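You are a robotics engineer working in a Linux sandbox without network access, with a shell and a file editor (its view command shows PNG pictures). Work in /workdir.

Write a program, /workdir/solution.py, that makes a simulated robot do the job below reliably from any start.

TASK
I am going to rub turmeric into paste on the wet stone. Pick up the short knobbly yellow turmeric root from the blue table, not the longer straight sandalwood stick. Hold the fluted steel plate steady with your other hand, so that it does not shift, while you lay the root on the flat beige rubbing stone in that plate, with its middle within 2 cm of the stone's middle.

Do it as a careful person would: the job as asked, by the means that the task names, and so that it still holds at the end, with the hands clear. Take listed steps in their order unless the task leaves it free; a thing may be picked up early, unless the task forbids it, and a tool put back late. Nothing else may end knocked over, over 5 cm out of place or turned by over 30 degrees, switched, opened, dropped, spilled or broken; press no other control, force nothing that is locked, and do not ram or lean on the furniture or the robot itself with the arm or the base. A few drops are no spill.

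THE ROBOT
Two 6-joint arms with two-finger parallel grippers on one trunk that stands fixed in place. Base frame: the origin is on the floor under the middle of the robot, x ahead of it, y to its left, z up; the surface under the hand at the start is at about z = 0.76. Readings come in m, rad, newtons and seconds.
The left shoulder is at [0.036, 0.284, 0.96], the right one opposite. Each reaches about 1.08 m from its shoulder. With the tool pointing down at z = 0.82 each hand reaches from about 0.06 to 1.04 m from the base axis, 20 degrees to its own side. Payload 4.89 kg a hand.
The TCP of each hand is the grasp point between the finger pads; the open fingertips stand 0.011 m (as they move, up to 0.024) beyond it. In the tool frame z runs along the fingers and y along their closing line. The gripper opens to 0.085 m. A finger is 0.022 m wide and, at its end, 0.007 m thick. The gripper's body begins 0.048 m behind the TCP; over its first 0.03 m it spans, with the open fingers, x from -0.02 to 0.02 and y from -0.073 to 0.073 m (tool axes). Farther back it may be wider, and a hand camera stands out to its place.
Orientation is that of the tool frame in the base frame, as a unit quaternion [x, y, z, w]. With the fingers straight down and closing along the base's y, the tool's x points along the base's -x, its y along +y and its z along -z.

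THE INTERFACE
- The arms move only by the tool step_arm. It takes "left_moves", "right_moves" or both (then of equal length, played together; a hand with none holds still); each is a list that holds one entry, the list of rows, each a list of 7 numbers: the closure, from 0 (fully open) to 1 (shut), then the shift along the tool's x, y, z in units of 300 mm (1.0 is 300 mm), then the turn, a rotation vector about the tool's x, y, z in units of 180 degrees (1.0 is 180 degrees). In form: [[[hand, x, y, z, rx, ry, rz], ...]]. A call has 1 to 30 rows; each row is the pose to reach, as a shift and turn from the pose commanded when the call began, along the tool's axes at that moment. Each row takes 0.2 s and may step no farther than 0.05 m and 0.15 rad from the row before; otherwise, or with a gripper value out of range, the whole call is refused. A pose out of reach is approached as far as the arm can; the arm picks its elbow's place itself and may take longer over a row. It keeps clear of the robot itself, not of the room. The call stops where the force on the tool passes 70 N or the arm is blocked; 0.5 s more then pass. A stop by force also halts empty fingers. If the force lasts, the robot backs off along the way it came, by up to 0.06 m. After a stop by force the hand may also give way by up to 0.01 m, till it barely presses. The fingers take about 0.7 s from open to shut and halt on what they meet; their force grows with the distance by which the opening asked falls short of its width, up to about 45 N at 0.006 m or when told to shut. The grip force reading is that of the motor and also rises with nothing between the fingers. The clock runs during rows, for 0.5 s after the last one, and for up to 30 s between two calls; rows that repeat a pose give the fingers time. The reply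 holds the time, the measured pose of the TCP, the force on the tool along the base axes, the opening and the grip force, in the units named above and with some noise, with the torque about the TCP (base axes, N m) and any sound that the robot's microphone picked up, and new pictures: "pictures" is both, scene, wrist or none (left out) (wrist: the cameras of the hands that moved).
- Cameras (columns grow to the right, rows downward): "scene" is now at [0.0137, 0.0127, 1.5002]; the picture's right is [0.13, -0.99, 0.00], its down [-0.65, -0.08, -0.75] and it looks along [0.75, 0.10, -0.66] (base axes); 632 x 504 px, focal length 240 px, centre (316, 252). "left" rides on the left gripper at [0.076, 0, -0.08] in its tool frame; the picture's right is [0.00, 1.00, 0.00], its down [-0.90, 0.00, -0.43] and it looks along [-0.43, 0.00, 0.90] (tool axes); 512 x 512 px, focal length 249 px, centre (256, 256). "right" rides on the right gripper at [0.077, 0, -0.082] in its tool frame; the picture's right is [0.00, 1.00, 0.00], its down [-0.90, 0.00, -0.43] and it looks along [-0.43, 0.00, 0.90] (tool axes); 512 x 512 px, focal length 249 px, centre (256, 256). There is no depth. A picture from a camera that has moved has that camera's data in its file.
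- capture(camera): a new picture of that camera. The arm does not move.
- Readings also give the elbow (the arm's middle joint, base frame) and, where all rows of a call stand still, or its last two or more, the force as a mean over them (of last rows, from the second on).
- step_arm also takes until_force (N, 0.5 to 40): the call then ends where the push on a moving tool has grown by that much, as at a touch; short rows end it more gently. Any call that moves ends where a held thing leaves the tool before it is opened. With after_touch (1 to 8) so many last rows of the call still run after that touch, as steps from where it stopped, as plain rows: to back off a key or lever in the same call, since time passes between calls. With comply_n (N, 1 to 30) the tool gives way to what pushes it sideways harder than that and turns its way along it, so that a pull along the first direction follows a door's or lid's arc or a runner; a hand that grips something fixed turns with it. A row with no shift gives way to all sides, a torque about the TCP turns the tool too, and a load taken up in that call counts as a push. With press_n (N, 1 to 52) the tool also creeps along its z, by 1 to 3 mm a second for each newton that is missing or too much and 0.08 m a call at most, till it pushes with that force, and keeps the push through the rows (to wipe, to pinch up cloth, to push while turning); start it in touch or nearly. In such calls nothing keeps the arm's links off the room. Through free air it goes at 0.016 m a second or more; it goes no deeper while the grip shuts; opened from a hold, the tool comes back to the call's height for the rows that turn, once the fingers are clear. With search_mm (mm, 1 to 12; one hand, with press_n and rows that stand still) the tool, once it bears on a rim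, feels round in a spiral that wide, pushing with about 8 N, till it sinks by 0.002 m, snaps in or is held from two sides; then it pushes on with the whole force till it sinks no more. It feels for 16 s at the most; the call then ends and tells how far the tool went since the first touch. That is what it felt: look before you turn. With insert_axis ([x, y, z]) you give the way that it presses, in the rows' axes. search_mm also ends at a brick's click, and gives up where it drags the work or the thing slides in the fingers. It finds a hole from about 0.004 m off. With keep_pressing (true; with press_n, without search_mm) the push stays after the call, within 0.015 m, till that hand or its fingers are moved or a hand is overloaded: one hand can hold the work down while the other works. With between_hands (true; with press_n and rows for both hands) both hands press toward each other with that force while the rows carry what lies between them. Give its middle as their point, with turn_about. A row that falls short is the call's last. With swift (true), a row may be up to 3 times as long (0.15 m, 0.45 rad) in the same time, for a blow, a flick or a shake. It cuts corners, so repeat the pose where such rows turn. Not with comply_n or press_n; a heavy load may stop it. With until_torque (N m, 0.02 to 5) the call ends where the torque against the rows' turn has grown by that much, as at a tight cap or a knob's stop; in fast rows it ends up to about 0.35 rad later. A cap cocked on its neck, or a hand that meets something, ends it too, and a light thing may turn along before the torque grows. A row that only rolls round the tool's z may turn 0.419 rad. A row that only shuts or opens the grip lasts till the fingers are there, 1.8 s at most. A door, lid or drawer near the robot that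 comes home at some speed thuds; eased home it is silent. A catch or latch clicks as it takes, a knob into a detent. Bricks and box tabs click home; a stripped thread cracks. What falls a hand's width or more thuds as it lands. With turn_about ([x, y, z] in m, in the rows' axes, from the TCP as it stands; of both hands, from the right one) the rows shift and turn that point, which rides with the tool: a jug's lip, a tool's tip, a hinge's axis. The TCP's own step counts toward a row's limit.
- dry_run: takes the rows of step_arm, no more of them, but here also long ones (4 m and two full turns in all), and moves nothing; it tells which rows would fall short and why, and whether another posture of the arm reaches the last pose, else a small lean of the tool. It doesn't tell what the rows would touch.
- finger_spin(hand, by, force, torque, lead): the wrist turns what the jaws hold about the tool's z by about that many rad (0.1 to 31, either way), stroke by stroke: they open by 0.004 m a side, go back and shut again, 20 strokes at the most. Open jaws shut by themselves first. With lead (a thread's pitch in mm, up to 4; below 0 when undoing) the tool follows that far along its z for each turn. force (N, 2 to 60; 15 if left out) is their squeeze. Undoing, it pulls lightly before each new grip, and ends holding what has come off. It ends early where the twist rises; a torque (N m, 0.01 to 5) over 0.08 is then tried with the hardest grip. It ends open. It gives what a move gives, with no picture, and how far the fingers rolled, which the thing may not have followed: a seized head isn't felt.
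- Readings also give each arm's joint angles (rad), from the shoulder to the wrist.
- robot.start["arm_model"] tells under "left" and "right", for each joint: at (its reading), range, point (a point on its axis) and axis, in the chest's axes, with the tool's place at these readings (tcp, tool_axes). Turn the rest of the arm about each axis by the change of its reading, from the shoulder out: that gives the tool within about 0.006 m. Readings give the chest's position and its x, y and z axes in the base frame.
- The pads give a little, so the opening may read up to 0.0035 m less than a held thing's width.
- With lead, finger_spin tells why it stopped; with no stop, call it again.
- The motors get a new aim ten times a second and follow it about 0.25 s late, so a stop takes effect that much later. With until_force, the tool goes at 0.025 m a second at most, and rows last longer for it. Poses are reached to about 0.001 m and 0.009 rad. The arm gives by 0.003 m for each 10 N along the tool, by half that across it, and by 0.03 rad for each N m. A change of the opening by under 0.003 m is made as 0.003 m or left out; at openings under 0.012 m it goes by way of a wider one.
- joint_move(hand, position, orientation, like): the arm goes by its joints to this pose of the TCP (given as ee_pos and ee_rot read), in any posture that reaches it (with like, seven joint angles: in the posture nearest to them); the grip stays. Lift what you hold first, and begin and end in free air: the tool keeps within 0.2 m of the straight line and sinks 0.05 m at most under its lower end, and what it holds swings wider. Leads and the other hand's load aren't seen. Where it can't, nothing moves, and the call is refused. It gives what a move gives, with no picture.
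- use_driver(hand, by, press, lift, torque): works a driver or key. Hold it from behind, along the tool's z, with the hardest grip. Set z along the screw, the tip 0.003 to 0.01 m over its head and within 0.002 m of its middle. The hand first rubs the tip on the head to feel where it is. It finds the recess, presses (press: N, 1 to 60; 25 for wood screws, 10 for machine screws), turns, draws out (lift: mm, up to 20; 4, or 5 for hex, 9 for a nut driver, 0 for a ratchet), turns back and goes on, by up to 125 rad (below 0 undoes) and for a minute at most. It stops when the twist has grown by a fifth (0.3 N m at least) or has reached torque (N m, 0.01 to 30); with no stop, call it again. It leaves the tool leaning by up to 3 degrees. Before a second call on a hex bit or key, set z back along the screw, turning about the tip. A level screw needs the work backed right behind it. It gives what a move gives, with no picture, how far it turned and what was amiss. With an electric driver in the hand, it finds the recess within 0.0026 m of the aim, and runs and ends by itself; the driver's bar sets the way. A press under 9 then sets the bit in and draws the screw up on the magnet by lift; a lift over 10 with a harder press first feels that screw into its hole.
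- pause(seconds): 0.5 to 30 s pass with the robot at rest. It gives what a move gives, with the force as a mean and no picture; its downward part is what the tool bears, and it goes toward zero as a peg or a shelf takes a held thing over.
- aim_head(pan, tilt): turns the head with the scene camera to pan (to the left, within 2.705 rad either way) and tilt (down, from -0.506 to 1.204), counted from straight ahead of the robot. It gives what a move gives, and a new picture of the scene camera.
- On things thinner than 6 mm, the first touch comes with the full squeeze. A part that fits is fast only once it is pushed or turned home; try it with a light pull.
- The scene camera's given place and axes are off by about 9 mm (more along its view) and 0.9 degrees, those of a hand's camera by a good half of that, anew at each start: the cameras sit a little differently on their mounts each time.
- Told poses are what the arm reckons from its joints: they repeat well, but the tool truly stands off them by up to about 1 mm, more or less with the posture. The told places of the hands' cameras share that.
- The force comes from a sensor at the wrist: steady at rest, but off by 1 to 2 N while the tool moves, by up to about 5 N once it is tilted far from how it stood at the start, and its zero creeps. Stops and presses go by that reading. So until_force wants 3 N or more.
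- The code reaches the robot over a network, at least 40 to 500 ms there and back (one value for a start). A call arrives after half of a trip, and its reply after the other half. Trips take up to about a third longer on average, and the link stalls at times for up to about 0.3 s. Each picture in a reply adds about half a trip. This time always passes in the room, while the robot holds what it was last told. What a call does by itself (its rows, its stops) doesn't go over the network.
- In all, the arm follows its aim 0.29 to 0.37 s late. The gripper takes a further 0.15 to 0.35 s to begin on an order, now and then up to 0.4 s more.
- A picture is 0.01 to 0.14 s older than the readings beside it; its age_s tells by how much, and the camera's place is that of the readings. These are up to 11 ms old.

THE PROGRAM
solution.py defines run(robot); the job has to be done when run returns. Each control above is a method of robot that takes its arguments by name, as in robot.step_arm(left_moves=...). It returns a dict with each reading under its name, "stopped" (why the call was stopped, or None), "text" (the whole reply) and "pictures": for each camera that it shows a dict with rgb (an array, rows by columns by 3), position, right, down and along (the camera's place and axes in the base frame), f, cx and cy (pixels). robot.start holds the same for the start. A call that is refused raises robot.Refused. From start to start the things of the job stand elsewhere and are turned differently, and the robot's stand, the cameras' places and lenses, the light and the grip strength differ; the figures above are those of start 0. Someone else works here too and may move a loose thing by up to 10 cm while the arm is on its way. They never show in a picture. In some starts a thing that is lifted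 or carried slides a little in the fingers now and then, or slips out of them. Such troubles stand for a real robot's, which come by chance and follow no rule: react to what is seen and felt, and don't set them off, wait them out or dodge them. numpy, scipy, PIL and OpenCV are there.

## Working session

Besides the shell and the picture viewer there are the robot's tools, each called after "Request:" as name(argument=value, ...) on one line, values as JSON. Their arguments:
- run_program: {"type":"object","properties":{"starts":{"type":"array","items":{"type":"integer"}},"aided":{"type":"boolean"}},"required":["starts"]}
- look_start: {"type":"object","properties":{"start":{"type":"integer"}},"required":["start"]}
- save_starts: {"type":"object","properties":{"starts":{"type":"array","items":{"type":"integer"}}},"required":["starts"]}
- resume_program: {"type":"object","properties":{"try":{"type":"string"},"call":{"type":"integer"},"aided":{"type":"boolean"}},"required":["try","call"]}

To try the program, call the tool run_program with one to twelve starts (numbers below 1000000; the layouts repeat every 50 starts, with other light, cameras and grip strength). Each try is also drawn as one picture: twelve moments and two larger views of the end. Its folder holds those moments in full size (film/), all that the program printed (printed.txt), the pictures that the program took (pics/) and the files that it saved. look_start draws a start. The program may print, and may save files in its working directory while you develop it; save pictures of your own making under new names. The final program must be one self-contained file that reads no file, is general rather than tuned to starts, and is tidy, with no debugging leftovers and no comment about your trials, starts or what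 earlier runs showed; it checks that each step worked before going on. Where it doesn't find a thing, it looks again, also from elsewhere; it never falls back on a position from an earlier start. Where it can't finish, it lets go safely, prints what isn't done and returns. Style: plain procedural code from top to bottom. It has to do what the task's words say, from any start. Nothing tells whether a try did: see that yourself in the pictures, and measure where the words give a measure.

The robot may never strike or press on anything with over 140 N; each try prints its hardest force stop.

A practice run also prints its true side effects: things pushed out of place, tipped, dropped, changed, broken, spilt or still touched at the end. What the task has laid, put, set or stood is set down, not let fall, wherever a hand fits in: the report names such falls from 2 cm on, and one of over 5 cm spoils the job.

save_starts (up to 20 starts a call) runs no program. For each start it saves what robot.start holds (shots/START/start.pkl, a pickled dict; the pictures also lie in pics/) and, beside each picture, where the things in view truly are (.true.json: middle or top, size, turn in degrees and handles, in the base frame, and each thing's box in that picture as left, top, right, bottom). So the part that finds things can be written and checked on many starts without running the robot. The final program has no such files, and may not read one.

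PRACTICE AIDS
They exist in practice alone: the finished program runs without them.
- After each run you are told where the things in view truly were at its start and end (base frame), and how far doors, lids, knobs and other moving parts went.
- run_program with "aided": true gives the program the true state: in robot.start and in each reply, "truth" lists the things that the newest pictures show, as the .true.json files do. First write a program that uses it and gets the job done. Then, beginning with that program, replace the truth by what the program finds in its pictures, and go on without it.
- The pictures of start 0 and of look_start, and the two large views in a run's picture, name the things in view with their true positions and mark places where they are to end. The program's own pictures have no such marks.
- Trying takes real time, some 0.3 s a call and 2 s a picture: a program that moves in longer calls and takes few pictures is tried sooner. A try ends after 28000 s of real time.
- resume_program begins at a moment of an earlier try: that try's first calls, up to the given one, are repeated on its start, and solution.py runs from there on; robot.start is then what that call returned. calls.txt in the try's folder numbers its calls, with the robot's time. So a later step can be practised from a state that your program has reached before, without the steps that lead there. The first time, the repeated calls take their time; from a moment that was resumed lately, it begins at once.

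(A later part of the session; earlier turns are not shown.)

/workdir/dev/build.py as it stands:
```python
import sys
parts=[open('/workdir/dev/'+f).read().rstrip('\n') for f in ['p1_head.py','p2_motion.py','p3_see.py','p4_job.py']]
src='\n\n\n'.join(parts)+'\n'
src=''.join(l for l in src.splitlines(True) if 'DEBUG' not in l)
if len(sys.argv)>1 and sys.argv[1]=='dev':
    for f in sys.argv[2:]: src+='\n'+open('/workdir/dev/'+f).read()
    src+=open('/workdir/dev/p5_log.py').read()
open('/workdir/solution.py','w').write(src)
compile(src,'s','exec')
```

```bash
cd /workdir && ls . dev && python dev/build.py && wc solution.py && cat solution.py | head -420
```

```text
.:
dev
pics
runs
shots
solution.py
start0
summ.py
viz

dev:
ba.pkl
ba.py
ba2.py
base.py
build.py
col.py
data.py
ev1.py
ev2.py
ev3.py
ev4.py
ev5.py
ev6.py
ev7.py
ev8.py
g1.py
g2.py
g3.py
g4.py
g5.py
griptest.py
inject.py
kin.py
lib.py
mkinject.py
p1_head.py
p2_motion.py
p3_see.py
p3_truth.py
p4_job.py
p4_job_old.py
p5_log.py
reach.py
sheet.py
v1.py
vis.py
  707  3697 30346 solution.py
"""Lay the turmeric root on the rubbing stone while the other hand holds the plate.

A hand's attitude is (heading, lean, roll): the fingers lean from straight down toward
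the heading, and the hand is then rolled about its fingers. At roll 0 the hand camera
is underneath, at half a turn it is on top and looks straight down past the fingertips.
"""
import cv2
import numpy as np
from scipy import ndimage
from scipy.optimize import least_squares
from scipy.spatial.transform import Rotation

# The robot (m, rad).
SIDE = {"left": 1, "right": -1}
ARM_BASE = np.array([0.06, 0.42, 0.96])
ARM_OFFSET, WRIST_LENGTH, TOOL_LENGTH = 0.134, 0.100, 0.242
MAX_STRETCH, MAX_TWIST = 0.808, 2.95
FULL_OPENING = 0.085
TIP, PAD_HALF_WIDTH = 0.0245, 0.011
UP = np.array([0.0, 0.0, 1.0])
# Straight pieces of the outline of one half of the open gripper, in the tool frame.
GRIPPER_EDGES = np.array([[(-10.2, 42.5, -20.0), (-10.2, 42.5, 4.0)],
                          [(-5.0, 42.5, 11.3), (7.0, 42.5, 11.3)],
                          [(10.3, 44.0, 9.5), (10.3, 48.5, 9.5)],
                          [(7.5, 55.7, -10.0), (7.5, 55.7, -21.0)],
                          [(11.0, 1.0, -49.8), (11.0, 4.0, -49.0)],
                          [(11.0, 7.3, -48.0), (11.0, 11.5, -48.0)]]) / 1000

# The things (m); heights count from the table top.
TABLE_Z = 0.76
TABLE_COLOUR = np.array([0.76, 0.87, 1.0], np.float32)
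WORK_MIDDLE, RELAY_MIDDLE = (0.9, 0.0), (0.74, 0.0)
ROOT_LENGTH, ROOT_WIDTH, ROOT_HALF_HEIGHT = 0.054, 0.014, 0.0065
PLATE_RADIUS, RIM_HEIGHT, STONE_HEIGHT = 0.0865, 0.021, 0.015

# The way of working (m).
LOOK_HEIGHT, CHECK_HEIGHT, CARRY_HEIGHT = 0.09, 0.03, 0.038
ROOT_OPENING, RIM_OPENING = 0.040, 0.020
ROOT_SQUEEZE = 7.0
RIM_DEPTH, GRIP_RADIUS = 0.009, 0.088
GOOD_ENOUGH = 0.012
ATTEMPTS = 7

state = {}


class Unfinished(Exception):
    """The job cannot be carried on."""


# ---------------------------------------------------------------- moving

def direction(heading):
    return np.array([np.cos(heading), np.sin(heading), 0.0])


def at_height(point, height):
    return np.array([point[0], point[1], TABLE_Z + height])


def distance(a, b):
    return float(np.hypot(a[0] - b[0], a[1] - b[1]))


def tool_axes(attitude):
    heading, lean, roll = attitude
    return Rotation.from_euler("ZYZ", [heading, np.pi - lean, roll]).as_matrix()


def pose(hand):
    reading = state["reading"]
    return np.array(reading[hand + "_ee_pos"]), Rotation.from_quat(reading[hand + "_ee_rot"]).as_matrix()


def opening(hand):
    return state["reading"][hand + "_gripper_width"]


def from_base(hand, point):
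    return point - ARM_BASE * [1, SIDE[hand], 1]


def bearing(hand, point):
    offset = from_base(hand, point)
    return np.arctan2(offset[1], offset[0])


def reachable(hand, position, attitude):
    """Whether the elbow stays bent and the last joint inside its range."""
    axes = tool_axes(attitude)
    wrist = from_base(hand, position - TOOL_LENGTH * axes[:, 2])
    azimuth = np.arctan2(wrist[1], wrist[0]) + SIDE[hand] * np.arcsin(ARM_OFFSET / np.hypot(*wrist[:2]))
    across = direction(azimuth + np.pi / 2)
    link = np.cross(axes[:, 2], across)
    link /= np.linalg.norm(link)
    stretch = np.linalg.norm(np.cross(wrist - WRIST_LENGTH * link, across))
    twist = np.arctan2(link @ axes[:, 1], -link @ axes[:, 0])
    unwrapped_twist = azimuth - attitude[0] + attitude[2]
    return stretch < MAX_STRETCH and abs(twist) < MAX_TWIST and abs(twist - unwrapped_twist) < 1.0


def send(hand, steps, **options):
    closure = 1.0 - state["asked"][hand] / FULL_OPENING
    rows = [[closure] + [float(value) for value in step] for step in steps]
    state["reading"] = state["robot"].step_arm(**{hand + "_moves": [rows]}, **options)
    return state["reading"]["stopped"]


def set_jaws(hand, width):
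    state["asked"][hand] = width
    send(hand, np.zeros((4, 6)))
    return opening(hand)


def move(hand, target, attitude=None, width=None, stride=0.04, **options):
    """Go along a straight line; gives the reason if the arm was stopped on the way."""
    start, start_axes = pose(hand)
    first = state["attitude"][hand]
    last = first if attitude is None else np.array(attitude)
    if width is not None:
        state["asked"][hand] = width
    residue = Rotation.from_matrix(start_axes @ tool_axes(first).T).as_rotvec()
    change = last - first
    turn = np.hypot(abs(change[0]) + abs(change[2]), change[1]) + np.linalg.norm(residue)
    count = int(max(np.linalg.norm(target - start) / stride, turn / 0.13)) + 1
    for shares in np.array_split(np.arange(1, count + 1) / count, (count + 21) // 22):
        here, axes = pose(hand)
        steps = []
        for share in shares:
            aim = Rotation.from_rotvec(residue * (1 - share)).as_matrix() @ tool_axes(first + share * change)
            shift = axes.T @ (start + share * (target - start) - here)
            steps.append(np.r_[shift / 0.3, Rotation.from_matrix(axes.T @ aim).as_rotvec() / np.pi])
        stopped = send(hand, steps, **options)
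        state["attitude"][hand] = first + shares[-1] * change
        if stopped:
            return stopped
    return None


def arrive(hand, target, attitude=None, width=None, stride=0.04):
    """A move through free air; tells whether the hand got there."""
    move(hand, target, attitude, width, stride)
    return np.linalg.norm(pose(hand)[0] - target) < 0.006


def rise(hand, height):
    move(hand, pose(hand)[0] + height * UP, stride=0.015)


def feel_down(hand, z):
    """Sink gently, at most to this z; tells whether something was touched."""
    target = pose(hand)[0]
    target[2] = z
    return move(hand, target, stride=0.0015, until_force=4.0) is not None


def park(hand):
    """Take the empty hand up and out to its own side, clear of the head camera's view."""
    side = SIDE[hand]
    place = np.array([0.55, 0.55 * side, TABLE_Z + 0.22])
    here = pose(hand)[0]
    if np.linalg.norm(here - place) < 0.01:
        return
    if here[2] < TABLE_Z + 0.11:
        move(hand, at_height(here, 0.12), stride=0.025)
    move(hand, place, (0.0, 0.0, state["attitude"][hand][2] / 2), FULL_OPENING)


# ---------------------------------------------------------------- seeing

def remounted(picture, axes, error):
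    """The picture with its camera shifted and turned by this error, given in tool axes."""
    turn = Rotation.from_rotvec(axes @ error[3:])
    turned = {name: turn.apply(picture[name]) for name in ("right", "down", "along")}
    return {**picture, **turned, "position": picture["position"] + axes @ error[:3]}


def look(camera):
    """A new picture; a hand camera's place is corrected by its calibration."""
    picture = state["robot"].capture(camera=camera)["pictures"][camera]
    if camera in state["mount"]:
        picture = remounted(picture, pose(camera)[1], state["mount"][camera])
    return picture


def project(picture, points):
    """Columns and rows, counted from the first pixel's centre; far off for points behind."""
    rays = points - picture["position"]
    depth = np.maximum(rays @ picture["along"], 1e-6)
    return np.stack([picture["cx"] - 0.5 + picture["f"] * (rays @ picture["right"]) / depth,
                     picture["cy"] - 0.5 + picture["f"] * (rays @ picture["down"]) / depth], axis=-1)


def sample(image, pixels):
    pixels = np.clip(pixels, -10, 5000).astype(np.float32)
    return cv2.remap(image, pixels[..., 0], pixels[..., 1], cv2.INTER_LINEAR)


def grid(middle, half, step):
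    """Points of a level square, as rows along x and columns along y."""
    span = np.arange(-half, half + step / 2, step)
    x, y = np.meshgrid(middle[0] + span, middle[1] + span, indexing="ij")
    return np.stack([x, y, np.full_like(x, middle[2])], axis=-1)


def colours(picture, points):
    """The colours at these points, scaled so that the table has its usual blue; black if unseen."""
    red, green, blue = np.moveaxis(picture["rgb"].astype(np.float32), -1, 0)
    # Overexposure clips red first and would turn orange into yellow.
    red = np.where(red > 250, np.maximum(red, 1.55 * green - 0.55 * blue), red)
    rgb = np.dstack([red, green, blue])
    table = sample(rgb, project(picture, grid(at_height(WORK_MIDDLE, 0.0), 0.45, 0.01))).reshape(-1, 3)
    table = table[(table[:, 2] > 0.99 * table[:, 0]) & (table[:, 2] > 60)]
    usual = np.median(table, axis=0) if len(table) > 20 else np.full(3, 255.0)
    return sample(rgb, project(picture, points)) * np.maximum(TABLE_COLOUR / usual, 1 / 230)


def is_table(rgb):
    red, green, blue = np.moveaxis(rgb, -1, 0)
    return (blue > 0.55) & ((red < 0.97 * blue) | (blue > 1.08)) & (green < 1.2 * blue)


def is_beige(rgb):
    red, green, blue = np.moveaxis(rgb, -1, 0)
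    return (red - 0.8 * blue > 0.1) & (green - blue > 0.5 * (red - green))


def orangeness(rgb):
    red, green, blue = np.moveaxis(rgb, -1, 0)
    return np.minimum(1.4 * (red - green), green - blue) / (np.maximum(red, 0.3) + 0.05)


def steepest_rise(profiles, margin):
    """For each row: where it brightens most steeply, and its values a margin before and after."""
    slopes = ndimage.gaussian_filter1d(profiles, margin / 3.5, axis=1, order=1)
    step = margin + np.argmax(slopes[:, margin:-margin], axis=1)
    rows = np.arange(len(profiles))
    return step, profiles[rows, step - margin], profiles[rows, step + margin]


def mount_error(picture, position, axes):
    """How far a hand camera sits from its told pose, from the open gripper's dark outline, or None."""
    edges = position + np.concatenate([GRIPPER_EDGES, GRIPPER_EDGES[:, ::-1] * [1, -1, 1]]) @ axes.T
    points = np.linspace(edges[:, 0], edges[:, 1], 8, axis=1).reshape(-1, 3)
    along = np.diff(project(picture, edges), axis=1)[:, 0]
    outward = np.repeat(along[:, ::-1] * [1, -1] / np.linalg.norm(along, axis=1)[:, None], 8, axis=0)
    # The palm may lie below the picture, whose border must not pass for an edge.
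    blue = np.pad(picture["rgb"][..., 2].astype(np.float32), ((0, 300), (0, 0)), mode="edge")

    span = np.linspace(-0.021, 0.021, 29)
    shifts = np.stack(np.meshgrid(span, span, 1.3 * span), axis=-1).reshape(-1, 3)
    pixels = project(picture, points[::2] - (shifts @ axes.T)[:, None])
    outside, inside = sample(blue, pixels + 4 * outward[::2]), sample(blue, pixels - 4 * outward[::2])
    contrast = np.maximum(outside - inside, 0) / (outside + 20)
    error = np.r_[shifts[np.argmax(contrast.mean(axis=1))], np.zeros(3)]

    for reach in (8, 4, 2):
        pixels = project(remounted(picture, axes, error), points)
        offsets = np.arange(-reach - 2, reach + 2.01, 0.125)
        profiles = sample(blue, pixels[:, None] + outward[:, None] * offsets[None, :, None])
        step, darker, lighter = steepest_rise(profiles, 16)
        in_view = pixels[:, 1] < len(picture["rgb"]) - 3
        clear = in_view & (lighter > 1.25 * darker + 10)
        seen = pixels + outward * offsets[step, None]

        def misses(guess):
            return ((project(remounted(picture, axes, guess), points) - seen) * outward).sum(axis=1)[clear]

        error = least_squares(lambda guess: np.r_[np.arctan(misses(guess) / (0.4 * reach)), guess / 0.007],
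                              error, x_scale=0.005).x
    return error if np.count_nonzero(np.abs(misses(error)) < 1.0) > 0.75 * np.count_nonzero(in_view) else None


def measure(points):
    """Middle, axis angle, length and width of a patch of level points."""
    mean = points.mean(axis=0)
    along = np.linalg.eigh(np.cov((points - mean)[:, :2].T))[1][:, 1]
    angle = np.arctan2(along[1], along[0])
    low, high = np.percentile((points - mean) @ direction(angle), [1, 99])
    width = 3.6 * np.std((points - mean) @ direction(angle + np.pi / 2))
    return mean + direction(angle) * (low + high) / 2, angle, high - low, width


def yellow_patches(picture, points, least):
    """The shapes of the orange-yellow patches of at least this strength, each cut at half of its own."""
    rgb = cv2.GaussianBlur(colours(picture, points), (0, 0), 0.8)
    orange = orangeness(rgb)
    labels, _ = ndimage.label(orange > 0.03)
    shapes = []
    for label, box in enumerate(ndimage.find_objects(labels), start=1):
        patch = np.where(labels[box] == label, orange[box], 0.0)
        if patch.max() < least:
            continue
        parts, count = ndimage.label(patch > 0.55 * patch.max() - 0.03)
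        for part in range(1, count + 1):
            cells = parts == part
            red, green, blue = np.average(rgb[box][cells], axis=0, weights=patch[cells] ** 2)
            brown = green - blue < 0.95 * (red - green)
            if np.count_nonzero(cells) >= 30 and patch[cells].max() >= least and not brown:
                shapes.append(measure(points[box][cells]))
    return shapes


def lies_free(picture, shape, gap):
    """Whether a patch has bare table round it, with neither end hidden by a finger."""
    middle, angle, length, width = shape
    turns = np.linspace(0, 2 * np.pi, 24, endpoint=False)[:, None]
    ring = (middle + np.cos(turns) * (length / 2 + gap + 0.003) * direction(angle)
            + np.sin(turns) * (width / 2 + gap) * direction(angle + np.pi / 2))
    rgb = colours(picture, ring[None])[0]
    return is_table(rgb).mean() > 0.55 and min(rgb[0].max(), rgb[12].max()) > 0.35


def find_roots(picture, plate, near=None):
    """Middle and axis angle of whatever has the root's colour and size, the likeliest first."""
    if near is None:
        table = grid(at_height(WORK_MIDDLE, ROOT_HALF_HEIGHT), 0.6, 0.002)
    else:
        table = grid(at_height(near, ROOT_HALF_HEIGHT), 0.16, 0.001)
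    stone = grid(at_height(plate, STONE_HEIGHT + ROOT_HALF_HEIGHT), PLATE_RADIUS + 0.02, 0.001)
    roots = []
    for points, in_plate in ((table, False), (stone, True)):
        for shape in yellow_patches(picture, points, 0.18 if in_plate else 0.12):
            middle, angle, length, width = shape
            blur = 2 * np.linalg.norm(middle - picture["position"]) / picture["f"]
            sized = 0.041 - blur < length < 0.065 and 0.007 < width < 0.020 + blur
            if sized and in_plate == (distance(middle, plate) < PLATE_RADIUS):
                if in_plate or lies_free(picture, shape, 0.006 + blur):
                    misfit = abs(length + blur - ROOT_LENGTH) + abs(width - blur / 2 - ROOT_WIDTH)
                    roots.append((0.0 if in_plate else misfit, middle, angle))
    return [root[1:] for root in sorted(roots, key=lambda root: root[0])]


def find_held_root(picture, hand):
    """The middle of the root between the fingers, or None."""
    expected = pose(hand)[0] + grasp_offset(state["attitude"][hand])
    forward = direction(state["attitude"][hand][0])
    points = grid(expected, 0.06, 0.0005)
    points = points[np.abs((points - expected) @ np.cross(UP, forward)) < 0.012][None]
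    orange = orangeness(colours(picture, points)) > 0.19
    if np.count_nonzero(orange) < 500:
        return None
    middle, _, length, _ = measure(points[orange])
    return middle if 0.035 < length < 0.075 else None


def find_plate(picture, near=None):
    """The rough middle of the plate: a dark ring round something beige, on the blue table."""
    step = 0.005
    points = grid(at_height(WORK_MIDDLE if near is None else near, RIM_HEIGHT), 0.7 if near is None else 0.27, step)
    rgb = colours(picture, points)
    radius = np.linalg.norm(grid(np.zeros(3), 0.125, step), axis=-1)

    def share(mask, inner, outer):
        ring = ((radius >= inner) & (radius <= outer)).astype(np.float32)
        return cv2.filter2D(mask.astype(np.float32), -1, ring / ring.sum(), borderType=cv2.BORDER_CONSTANT)

    score = (share((rgb[..., 2] < 0.55) & (rgb[..., 2] > 0.0), 0.070, 0.087) * share(is_table(rgb), 0.100, 0.125)
             * share(is_beige(rgb), 0.0, 0.042))
    best = np.unravel_index(np.argmax(score), score.shape)
    return points[best] if score[best] > 0.25 else None


def find_rim(picture, near):
    """The plate's exact middle, from a circle fitted to the outer edge of its rim, or None."""
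    middle = find_plate(picture, near)
    if middle is None:
        return None
    spokes = np.array([direction(turn) for turn in np.linspace(0, 2 * np.pi, 120, endpoint=False)])
    for reach in (0.016, 0.008, 0.004):
        radii = PLATE_RADIUS + np.arange(-reach - 0.003, reach + 0.003, 0.00025)
        points = middle + spokes[:, None] * radii[None, :, None]
        step, darker, lighter = steepest_rise(np.log(colours(picture, points)[..., 2] + 0.1), 12)
        edge = (middle + spokes * radii[step, None])[lighter > darker + 0.12, :2]
        if len(edge) < 45:
            return None
        fit = least_squares(lambda guess: np.linalg.norm(edge - guess, axis=1) - PLATE_RADIUS, middle[:2],
                            loss="cauchy", f_scale=max(0.002, reach / 4))
        middle = at_height(fit.x, RIM_HEIGHT)
    return middle if np.count_nonzero(np.abs(fit.fun) < 0.0025) >= 45 else None


def find_stone(picture, plate):
    """The middle of the stone's top, or None unless the whole stone is in view."""
    step = 0.001
    points = grid(at_height(plate, STONE_HEIGHT), PLATE_RADIUS, step)
    mask = is_beige(colours(picture, points)) & (np.linalg.norm(points - plate, axis=-1) < PLATE_RADIUS)
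    inside = step * ndimage.distance_transform_edt(ndimage.binary_fill_holes(mask))
    if not 0.044 < inside.max() < 0.062:
        return None
    return points[inside > 0.6 * inside.max()].mean(axis=0)


def find_free_spot(picture):
    """The barest place on the part of the table that both hands reach well."""
    step = 0.005
    points = grid(at_height(RELAY_MIDDLE, ROOT_HALF_HEIGHT), 0.14, step)
    room = step * ndimage.distance_transform_edt(np.pad(is_table(colours(picture, points)), 1))[1:-1, 1:-1]
    return points[np.unravel_index(np.argmax(room), room.shape)] if room.max() > 0.05 else None


def calibrate(hand):
    """Find where the hand's camera really sits, with bright table behind the open fingers."""
    for x, y in ((0.60, 0.30), (0.66, 0.18), (0.66, 0.42)):
        move(hand, at_height((x, y * SIDE[hand]), 0.14))
        error = mount_error(look(hand), *pose(hand))
        if error is not None:
            state["mount"][hand] = error
            return
    raise Unfinished("the %s hand's camera does not show its fingers clearly" % hand)


def overviews():
    """Pictures of the table: from the head, then from above by either hand."""
    for hand in SIDE:
        park(hand)
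    for pan, tilt in ((0.0, 0.72), (0.4, 0.9), (-0.4, 0.9)):
        state["reading"] = state["robot"].aim_head(pan=pan, tilt=tilt)
        yield state["reading"]["pictures"]["scene"]
    for x in (0.80, 0.60):
```

```bash
cd /workdir && sed -n 420,710p solution.py; cat dev/mkinject.py; cat dev/build.py
```

```text
    for x in (0.80, 0.60):
        for hand in SIDE:
            move(hand, at_height((x, 0.17 * SIDE[hand]), 0.28), np.zeros(3))
            picture = look(hand)
            park(hand)
            yield picture


def survey(doubtful):
    """The plate's rough middle and the root; a root at a doubtful place is the last choice."""
    plate, sightings = None, []
    for picture in overviews():
        seen = find_plate(picture)
        plate = plate if seen is None else seen
        if plate is None:
            continue
        for root in find_roots(picture, plate):
            if all(distance(root[0], place) > 0.03 for place in doubtful):
                return plate, root
            sightings.append((plate, root))
    if not sightings:
        raise Unfinished("the %s cannot be found" % ("plate" if plate is None else "turmeric root"))
    return sightings[0]


# ---------------------------------------------------------------- the root

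def grasp_offset(attitude):
    """From the TCP to the middle of a root that lies just inside the pads' lowest corner."""
    corner = tool_axes(attitude) @ [-PAD_HALF_WIDTH, 0.0, TIP]
    return corner + (ROOT_HALF_HEIGHT - 0.0015) * UP + 0.002 * direction(attitude[0])


def can_work_at(hand, middle, attitude):
    position = middle - grasp_offset(attitude)
    return all(reachable(hand, position + height * UP, attitude) for height in (0.0, LOOK_HEIGHT))


def plan_grasp(hand, root, goal, goal_headings):
    """The attitudes for taking the root and for laying it at the goal, or None.

    The hand leans along the root, and equally at both places, so that both
    fingertips are level and the root comes down flat.
    """
    middle, axis = root
    roll_now = state["attitude"][hand][2]
    for skew in np.radians([0, -12, 12]):
        for lean in np.radians([25, 30, 35, 40, 45]):
            for roll in sorted((np.pi, -np.pi), key=lambda value: abs(value - roll_now)):
                takes = [((axis + skew + flip + np.pi) % (2 * np.pi) - np.pi, lean, roll) for flip in (0, np.pi)]
                takes = [take for take in takes if can_work_at(hand, middle, take)]
                lays = [(heading, lean, roll) for heading in goal_headings]
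                lays = [lay for lay in lays if can_work_at(hand, goal, lay)]
                if takes and lays:
                    return min(takes, key=lambda take: abs(take[0] - bearing(hand, middle))), lays[0]
    return None


def squeeze(hand):
    return state["reading"][hand + "_finger_force"]


def holds_root(hand):
    return squeeze(hand) > 2.0 and opening(hand) > max(0.007, state["asked"][hand] + 0.0005)


def grip_root(hand):
    """Close in small steps, as a hard grip would crush the root; tells whether it is held."""
    while squeeze(hand) < ROOT_SQUEEZE and state["asked"][hand] > 0.008:
        set_jaws(hand, min(0.0175, state["asked"][hand] - 0.0031))
    return holds_root(hand)


def hover_over_root(hand, root, plate, goal, goal_headings):
    """Follow the root with the hand camera until it lies still between the open fingers.

    Gives its middle and the attitudes for taking and laying it, or None.
    """
    close = False
    for _ in range(7):
        plan = plan_grasp(hand, root, goal, goal_headings)
        if plan is None:
            return None
        take, lay = plan
        grasp = root[0] - grasp_offset(take)
        close = close and distance(grasp, pose(hand)[0]) < 0.06 and abs(take[0] - state["attitude"][hand][0]) < 0.4
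        height, width = (CHECK_HEIGHT, ROOT_OPENING) if close else (LOOK_HEIGHT, FULL_OPENING)
        if pose(hand)[0][2] < grasp[2] + height - 0.02:
            rise(hand, LOOK_HEIGHT - CHECK_HEIGHT)
        if not arrive(hand, grasp + height * UP, take, width):
            return None
        seen = find_roots(look(hand), plate, near=root[0])
        if not seen and not close:
            return None
        if seen:
            unmoved = distance(seen[0][0], root[0]) < 0.005 and abs(np.sin(seen[0][1] - root[1])) < 0.15
            root = seen[0]
            if unmoved and close:
                return root[0], take, lay
        close = bool(seen)
    return None


def pick_up(hand, root, plate, goal, goal_headings):
    """Take the root and lift it; gives the attitude for laying it at the goal, or None."""
    found = hover_over_root(hand, root, plate, goal, goal_headings)
    if found is None:
        return None
    middle, take, lay = found
    grasp = middle - grasp_offset(take)
    if move(hand, grasp + 0.005 * UP, stride=0.005, until_force=5.0) is None:
        if not feel_down(hand, grasp[2] - 0.016):
            return None
    rise(hand, 0.003)
    if grip_root(hand):
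        state["taken_from"] = middle, take
        rise(hand, CARRY_HEIGHT - (middle[2] - ROOT_HALF_HEIGHT - TABLE_Z))
        if grip_root(hand):
            return lay
    return None


def carry(hand, point, attitude):
    """Bring the root low over this point; tells whether it is still in the fingers."""
    middle = at_height(point, CARRY_HEIGHT + ROOT_HALF_HEIGHT)
    return arrive(hand, middle - grasp_offset(attitude), attitude, stride=0.025) and grip_root(hand)


def set_down(hand, goal):
    """Lower the root until it rests with its middle at the goal, let go, and lift the hand."""
    offset = grasp_offset(state["attitude"][hand])
    held = find_held_root(look(hand), hand)
    if held is not None:
        offset[:2] = (held - pose(hand)[0])[:2]
    if move(hand, goal - offset + 0.007 * UP, stride=0.005, until_force=5.0) is None and holds_root(hand):
        feel_down(hand, (goal - offset)[2] - 0.016)
    kept = holds_root(hand)
    set_jaws(hand, ROOT_OPENING)
    rise(hand, 0.04)
    return kept


def bring_nearer(root, plate):
    """Move a root that lies awkwardly to a bare place in front, lying across; tells whether it did."""
    spot = find_free_spot(look("scene"))
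    if spot is None:
        raise Unfinished("there is no room to take the turmeric root anew")
    headings = (np.pi / 2, -np.pi / 2)
    for hand in sorted(SIDE, key=lambda name: np.linalg.norm(from_base(name, root[0]))):
        if plan_grasp(hand, root, spot, headings):
            lay = pick_up(hand, root, plate, spot, headings)
            return lay is not None and carry(hand, spot, lay) and set_down(hand, spot)
    return False


# ---------------------------------------------------------------- the plate

def rim_grip(plate, attitude):
    """The TCP's place when the pads lie above and below the plate's nearest lip."""
    return plate - GRIP_RADIUS * direction(attitude[0]) + (RIM_DEPTH - TIP) * tool_axes(attitude)[:, 2]


def holds_rim(hand):
    return state["asked"][hand] == 0.0 and 0.003 < opening(hand) < 0.011


def release_plate(hand):
    set_jaws(hand, RIM_OPENING)
    here, axes = pose(hand)
    move(hand, here - 0.04 * axes[:, 2], stride=0.008)
    state["at_rim"] = None


def hold_plate(hand, plate):
    """Pinch the plate's rim; gives the plate's middle, or None."""
    for height in (0.08, 0.08, 0.11, 0.06, 0.14):
        attitude = (bearing(hand, plate), np.radians(46), SIDE[hand] * np.pi / 2)
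        back = -tool_axes(attitude)[:, 2]
        if not arrive(hand, rim_grip(plate, attitude) + 0.05 * back + height * UP, attitude, RIM_OPENING):
            return None
        seen = find_rim(look(hand), near=plate)
        if seen is None:
            continue
        plate = seen
        if not reachable(hand, rim_grip(plate, attitude), attitude):
            return None
        if not arrive(hand, rim_grip(plate, attitude) + 0.03 * back, stride=0.025):
            return None
        seen = find_rim(look(hand), near=plate)
        if seen is None or distance(seen, plate) > 0.011:
            continue
        state["at_rim"] = hand
        if move(hand, rim_grip(plate, attitude), stride=0.004, until_force=4.0) is None:
            set_jaws(hand, 0.011)
            set_jaws(hand, 0.0)
            if holds_rim(hand):
                return plate
        release_plate(hand)
    return None


def locate_stone(hand, plate, attitude):
    """Look past the held root into the plate; gives the middle of the stone's top, or None."""
    for short in (0.115, 0.095, 0.135):
        if not carry(hand, plate - short * direction(attitude[0]), attitude):
            return None
        stone = find_stone(look(hand), plate)
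        if stone is not None:
            return stone
    return None


def lies_well(hand, plate):
    """Look down on the stone; tells whether the root lies on its middle."""
    forward = direction(state["attitude"][hand][0])
    for back, up in ((0.06, 0.04), (0.02, 0.03), (-0.04, 0.03)):
        move(hand, pose(hand)[0] - back * forward + up * UP, width=FULL_OPENING, stride=0.02)
        picture = look(hand)
        roots, stone = find_roots(picture, plate, near=plate), find_stone(picture, plate)
        if roots and stone is not None:
            print("The root lies %.0f mm from the stone's middle." % (1000 * distance(roots[0][0], stone)))
            return distance(roots[0][0], stone) < GOOD_ENOUGH
    return False


def lay_on_stone(layer, holder, plate, lay):
    """With the root in hand: hold the plate, lay the root, and tell whether it lies well."""
    if not carry(layer, plate - 0.21 * direction(lay[0]), lay):
        return False
    plate = hold_plate(holder, plate)
    if plate is None:
        return False
    stone = locate_stone(layer, plate, lay)
    if stone is None or not carry(layer, stone, lay) or not holds_rim(holder):
        return False
    return set_down(layer, stone + ROOT_HALF_HEIGHT * UP) and holds_rim(holder) and lies_well(layer, plate)


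# ---------------------------------------------------------------- the job

def clear_hands():
    """Let go of the plate, put back a root that is still held, and take both hands away."""
    holder = state["at_rim"]
    if holder:
        release_plate(holder)
    for hand in sorted(SIDE, key=holds_root):
        if holds_root(hand) and carry(hand, *state["taken_from"]):
            set_down(hand, state["taken_from"][0])
        if holds_root(hand):
            feel_down(hand, TABLE_Z + 0.015)
        if state["asked"][hand] < RIM_OPENING:
            set_jaws(hand, ROOT_OPENING)
        park(hand)


def do_job():
    for hand in SIDE:
        calibrate(hand)
    doubtful = []
    plate, root = survey(doubtful)
    for _ in range(ATTEMPTS):
        layer, holder = sorted(SIDE, key=lambda hand: np.linalg.norm(from_base(hand, plate)))
        goal = at_height(plate, STONE_HEIGHT + ROOT_HALF_HEIGHT)
        headings = [bearing(layer, plate) - 0.2 * SIDE[layer]]
        if plan_grasp(layer, root, goal, headings):
            lay = pick_up(layer, root, plate, goal, headings)
            taken = lay is not None
            laid = taken and lay_on_stone(layer, holder, plate, lay)
        else:
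            taken, laid = bring_nearer(root, plate), False
        doubtful = [] if taken else doubtful + [root[0]]
        clear_hands()
        plate, root = survey(doubtful)
        if laid and distance(root[0], plate) < 0.03:
            return
    raise Unfinished("the turmeric root could not be laid on the middle of the stone")


def run(robot):
    state.update(robot=robot, reading=robot.start, at_rim=None, taken_from=None, mount={},
                 asked={hand: FULL_OPENING for hand in SIDE},
                 attitude={hand: np.zeros(3) for hand in SIDE})
    try:
        do_job()
        print("Done: the turmeric root lies on the stone.")
    except (Unfinished, robot.Refused) as reason:
        print("Not done: the root is not laid on the stone;", reason)
        clear_hands()
import pickle,sys
CASES=eval(sys.argv[1])
K={tuple(pickle.load(open(f'/workdir/shots/{s}/start.pkl','rb'))['left_ee_pos']):v for s,v in CASES.items()}
open('/workdir/dev/inject.py','w').write('''
# ---------------------------------------------------------------- fault injection (development)
CASES = %r
def case():
    p = np.array(state["robot"].start["left_ee_pos"])
    return next((v for k, v in CASES.items() if np.abs(p - k).max() < 0.0006), {})
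_calibrate, _carry, _overviews, _rim_grip, _from_base, _find_roots = calibrate, carry, overviews, rim_grip, from_base, find_roots
ONCE = set()
def calibrate(hand):
    _calibrate(hand)
    if hand == "right" and "put" in case():
        x, y, yaw = case()["put"]; yaw = np.radians(yaw)
        plate, root = survey([]); spot = at_height((x, y), ROOT_HALF_HEIGHT)
        hs = [(yaw + f + np.pi) %% (2 * np.pi) - np.pi for f in (0, np.pi)]
        for h in SIDE:
            if plan_grasp(h, root, spot, hs):
                lay = pick_up(h, root, plate, spot, hs)
                print("put", h, lay is not None and _carry(h, spot, lay) and set_down(h, spot)); break
        else: print("cannot put")
        clear_hands()
def carry(hand, point, attitude):
    import sys
    if "drop" in case() and "drop" not in ONCE and state["at_rim"] and sys._getframe(1).f_code.co_name == "lay_on_stone":
        ONCE.add("drop"); f = direction(attitude[0]); a, b, turn = case()["drop"]
        _carry(hand, point + a * f + b * np.cross(UP, f), (attitude[0] + np.radians(turn), *attitude[1:]))
        asked = state["asked"][hand]; set_jaws(hand, 0.022); set_jaws(hand, asked)
    return _carry(hand, point, attitude)
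def overviews():
    for i, p in enumerate(_overviews()):
        yield {**p, "rgb": p["rgb"] * 0} if i < case().get("blind", 0) else p
def rim_grip(plate, attitude):
    return _rim_grip(plate + case().get("rim", 0) * direction(attitude[0]), attitude)
def from_base(hand, point):
    import sys
    if case().get("swap") and sys._getframe(2).f_code.co_name == "do_job" and sys._getframe(1).f_code.co_name == "<lambda>":
        return np.array([hand == "right", 0, 0], float)
    return _from_base(hand, point)
def find_roots(picture, plate, near=None):
    if "decoy" in case() and "decoy" not in ONCE and near is None:
        ONCE.add("decoy"); return [(at_height(plate + [0.065, 0.366, 0], ROOT_HALF_HEIGHT), 0.17)]
    return _find_roots(picture, plate, near)
''' % K)
import sys
parts=[open('/workdir/dev/'+f).read().rstrip('\n') for f in ['p1_head.py','p2_motion.py','p3_see.py','p4_job.py']]
src='\n\n\n'.join(parts)+'\n'
src=''.join(l for l in src.splitlines(True) if 'DEBUG' not in l)
if len(sys.argv)>1 and sys.argv[1]=='dev':
    for f in sys.argv[2:]: src+='\n'+open('/workdir/dev/'+f).read()
    src+=open('/workdir/dev/p5_log.py').read()
open('/workdir/solution.py','w').write(src)
compile(src,'s','exec')
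```

```bash
cd /workdir && python dev/mkinject.py "{203:{'rim':0.006},204:{'rim':-0.006},205:{'drop':(-0.075,0.0,0)},206:{'drop':(0.0,0.066,0)},207:{'blind':99},208:{'drop':(-0.13,0.0,0)}}" && python dev/build.py dev inject.py && cat dev/p5_log.py && ls runs
```

```text
# ---------------------------------------------------------------- development log
import pickle, sys, time
_run = run
class Logged:
    def __init__(self, robot):
        self.robot, self.start, self.Refused = robot, robot.start, robot.Refused
        self.dump, self.known, self.n = [], {}, 0
        self.out = open("log.txt", "w", buffering=1)
        self.note(robot.start)
    def note(self, reply):
        for t in reply.get("truth") or []:
            if t["name"] == "rubbing stone" and "top" not in t: continue
            self.known[t["name"]] = t
    def __getattr__(self, name):
        def call(**kw):
            r = getattr(self.robot, name)(**kw); self.n += 1
            f = sys._getframe(1); stack = []
            while f and f.f_code.co_name != "_run" and len(stack) < 7:
                stack.append(f.f_code.co_name); f = f.f_back
            stack = [s for s in stack if s not in ("send", "move", "arrive", "do_job", "run", "look")][:3]
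            self.note(r)
            if name == "step_arm":
                h = "left" if "left_moves" in kw else "right"
                print(self.n, r["time_s"], h, "<".join(stack), r[h + "_ee_pos"], "F", r[h + "_contact_force"], "w", r[h + "_gripper_width"], r[h + "_finger_force"], (r["stopped"] or "")[:110], file=self.out)
            for c, p in (r.get("pictures") or {}).items():
                p = dict(p); p["truth"] = dict(self.known); p["camera"] = c
                tag = {"overviews": "survey", "locate_stone": "stone", "set_down": "held", "lies_well": "laid"}.get(stack[0], stack[0])
                if c != "scene":
                    p["pose"] = pose(c); p["opening"] = opening(c)
                    if tag == "hover_over_root": tag = "root0.09" if p["opening"] > 0.06 else "root0.03"
                    if tag == "hold_plate": tag = "plate_far" if p["pose"][0][2] > 0.86 else "plate_near"
                p["tag"] = tag; self.dump.append(p)
                T = self.known
                print(self.n, "  look", c, tag, *[(k[:6], T[k].get("centre"), T[k].get("yaw"), T[k].get("tilt")) for k in ("turmeric root", "fluted steel plate") if k in T], file=self.out)
            return r
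        return call
def _watch(name, log):
    g = globals(); f = g[name]
    def w(*a, **k):
        r = f(*a, **k)
        with np.printoptions(precision=4, suppress=True, legacy="1.25"):
            print("      ", name, "->", str(r).replace("array", "").replace("\n", ""), file=log.out)
        return r
    g[name] = w
def run(robot):
    log = Logged(robot)
    for n in ("mount_error", "find_roots", "find_rim", "find_stone", "find_held_root", "find_free_spot", "survey", "pick_up", "hold_plate", "lay_on_stone", "bring_nearer"):
        _watch(n, log)
    try:
        _run(log)
    finally:
        pickle.dump(log.dump, open("dump.pkl", "wb"))
        print("calls", log.n, "time", state["reading"]["time_s"])
002_start1
003_start2
004_start0
005_start0
006_start0
007_start0
008_start0
009_start0
010_start1
010_start11
010_start16
010_start2
010_start3
010_start4
010_start6
010_start7
012_start100
012_start105
012_start108
012_start109
012_start112
012_start119
013_start110
013_start113
013_start114
013_start115
013_start117
013_start118
013_start151
013_start152
013_start153
013_start154
014_start1
014_start2
014_start3
014_start6
014_start7
014_start9
```

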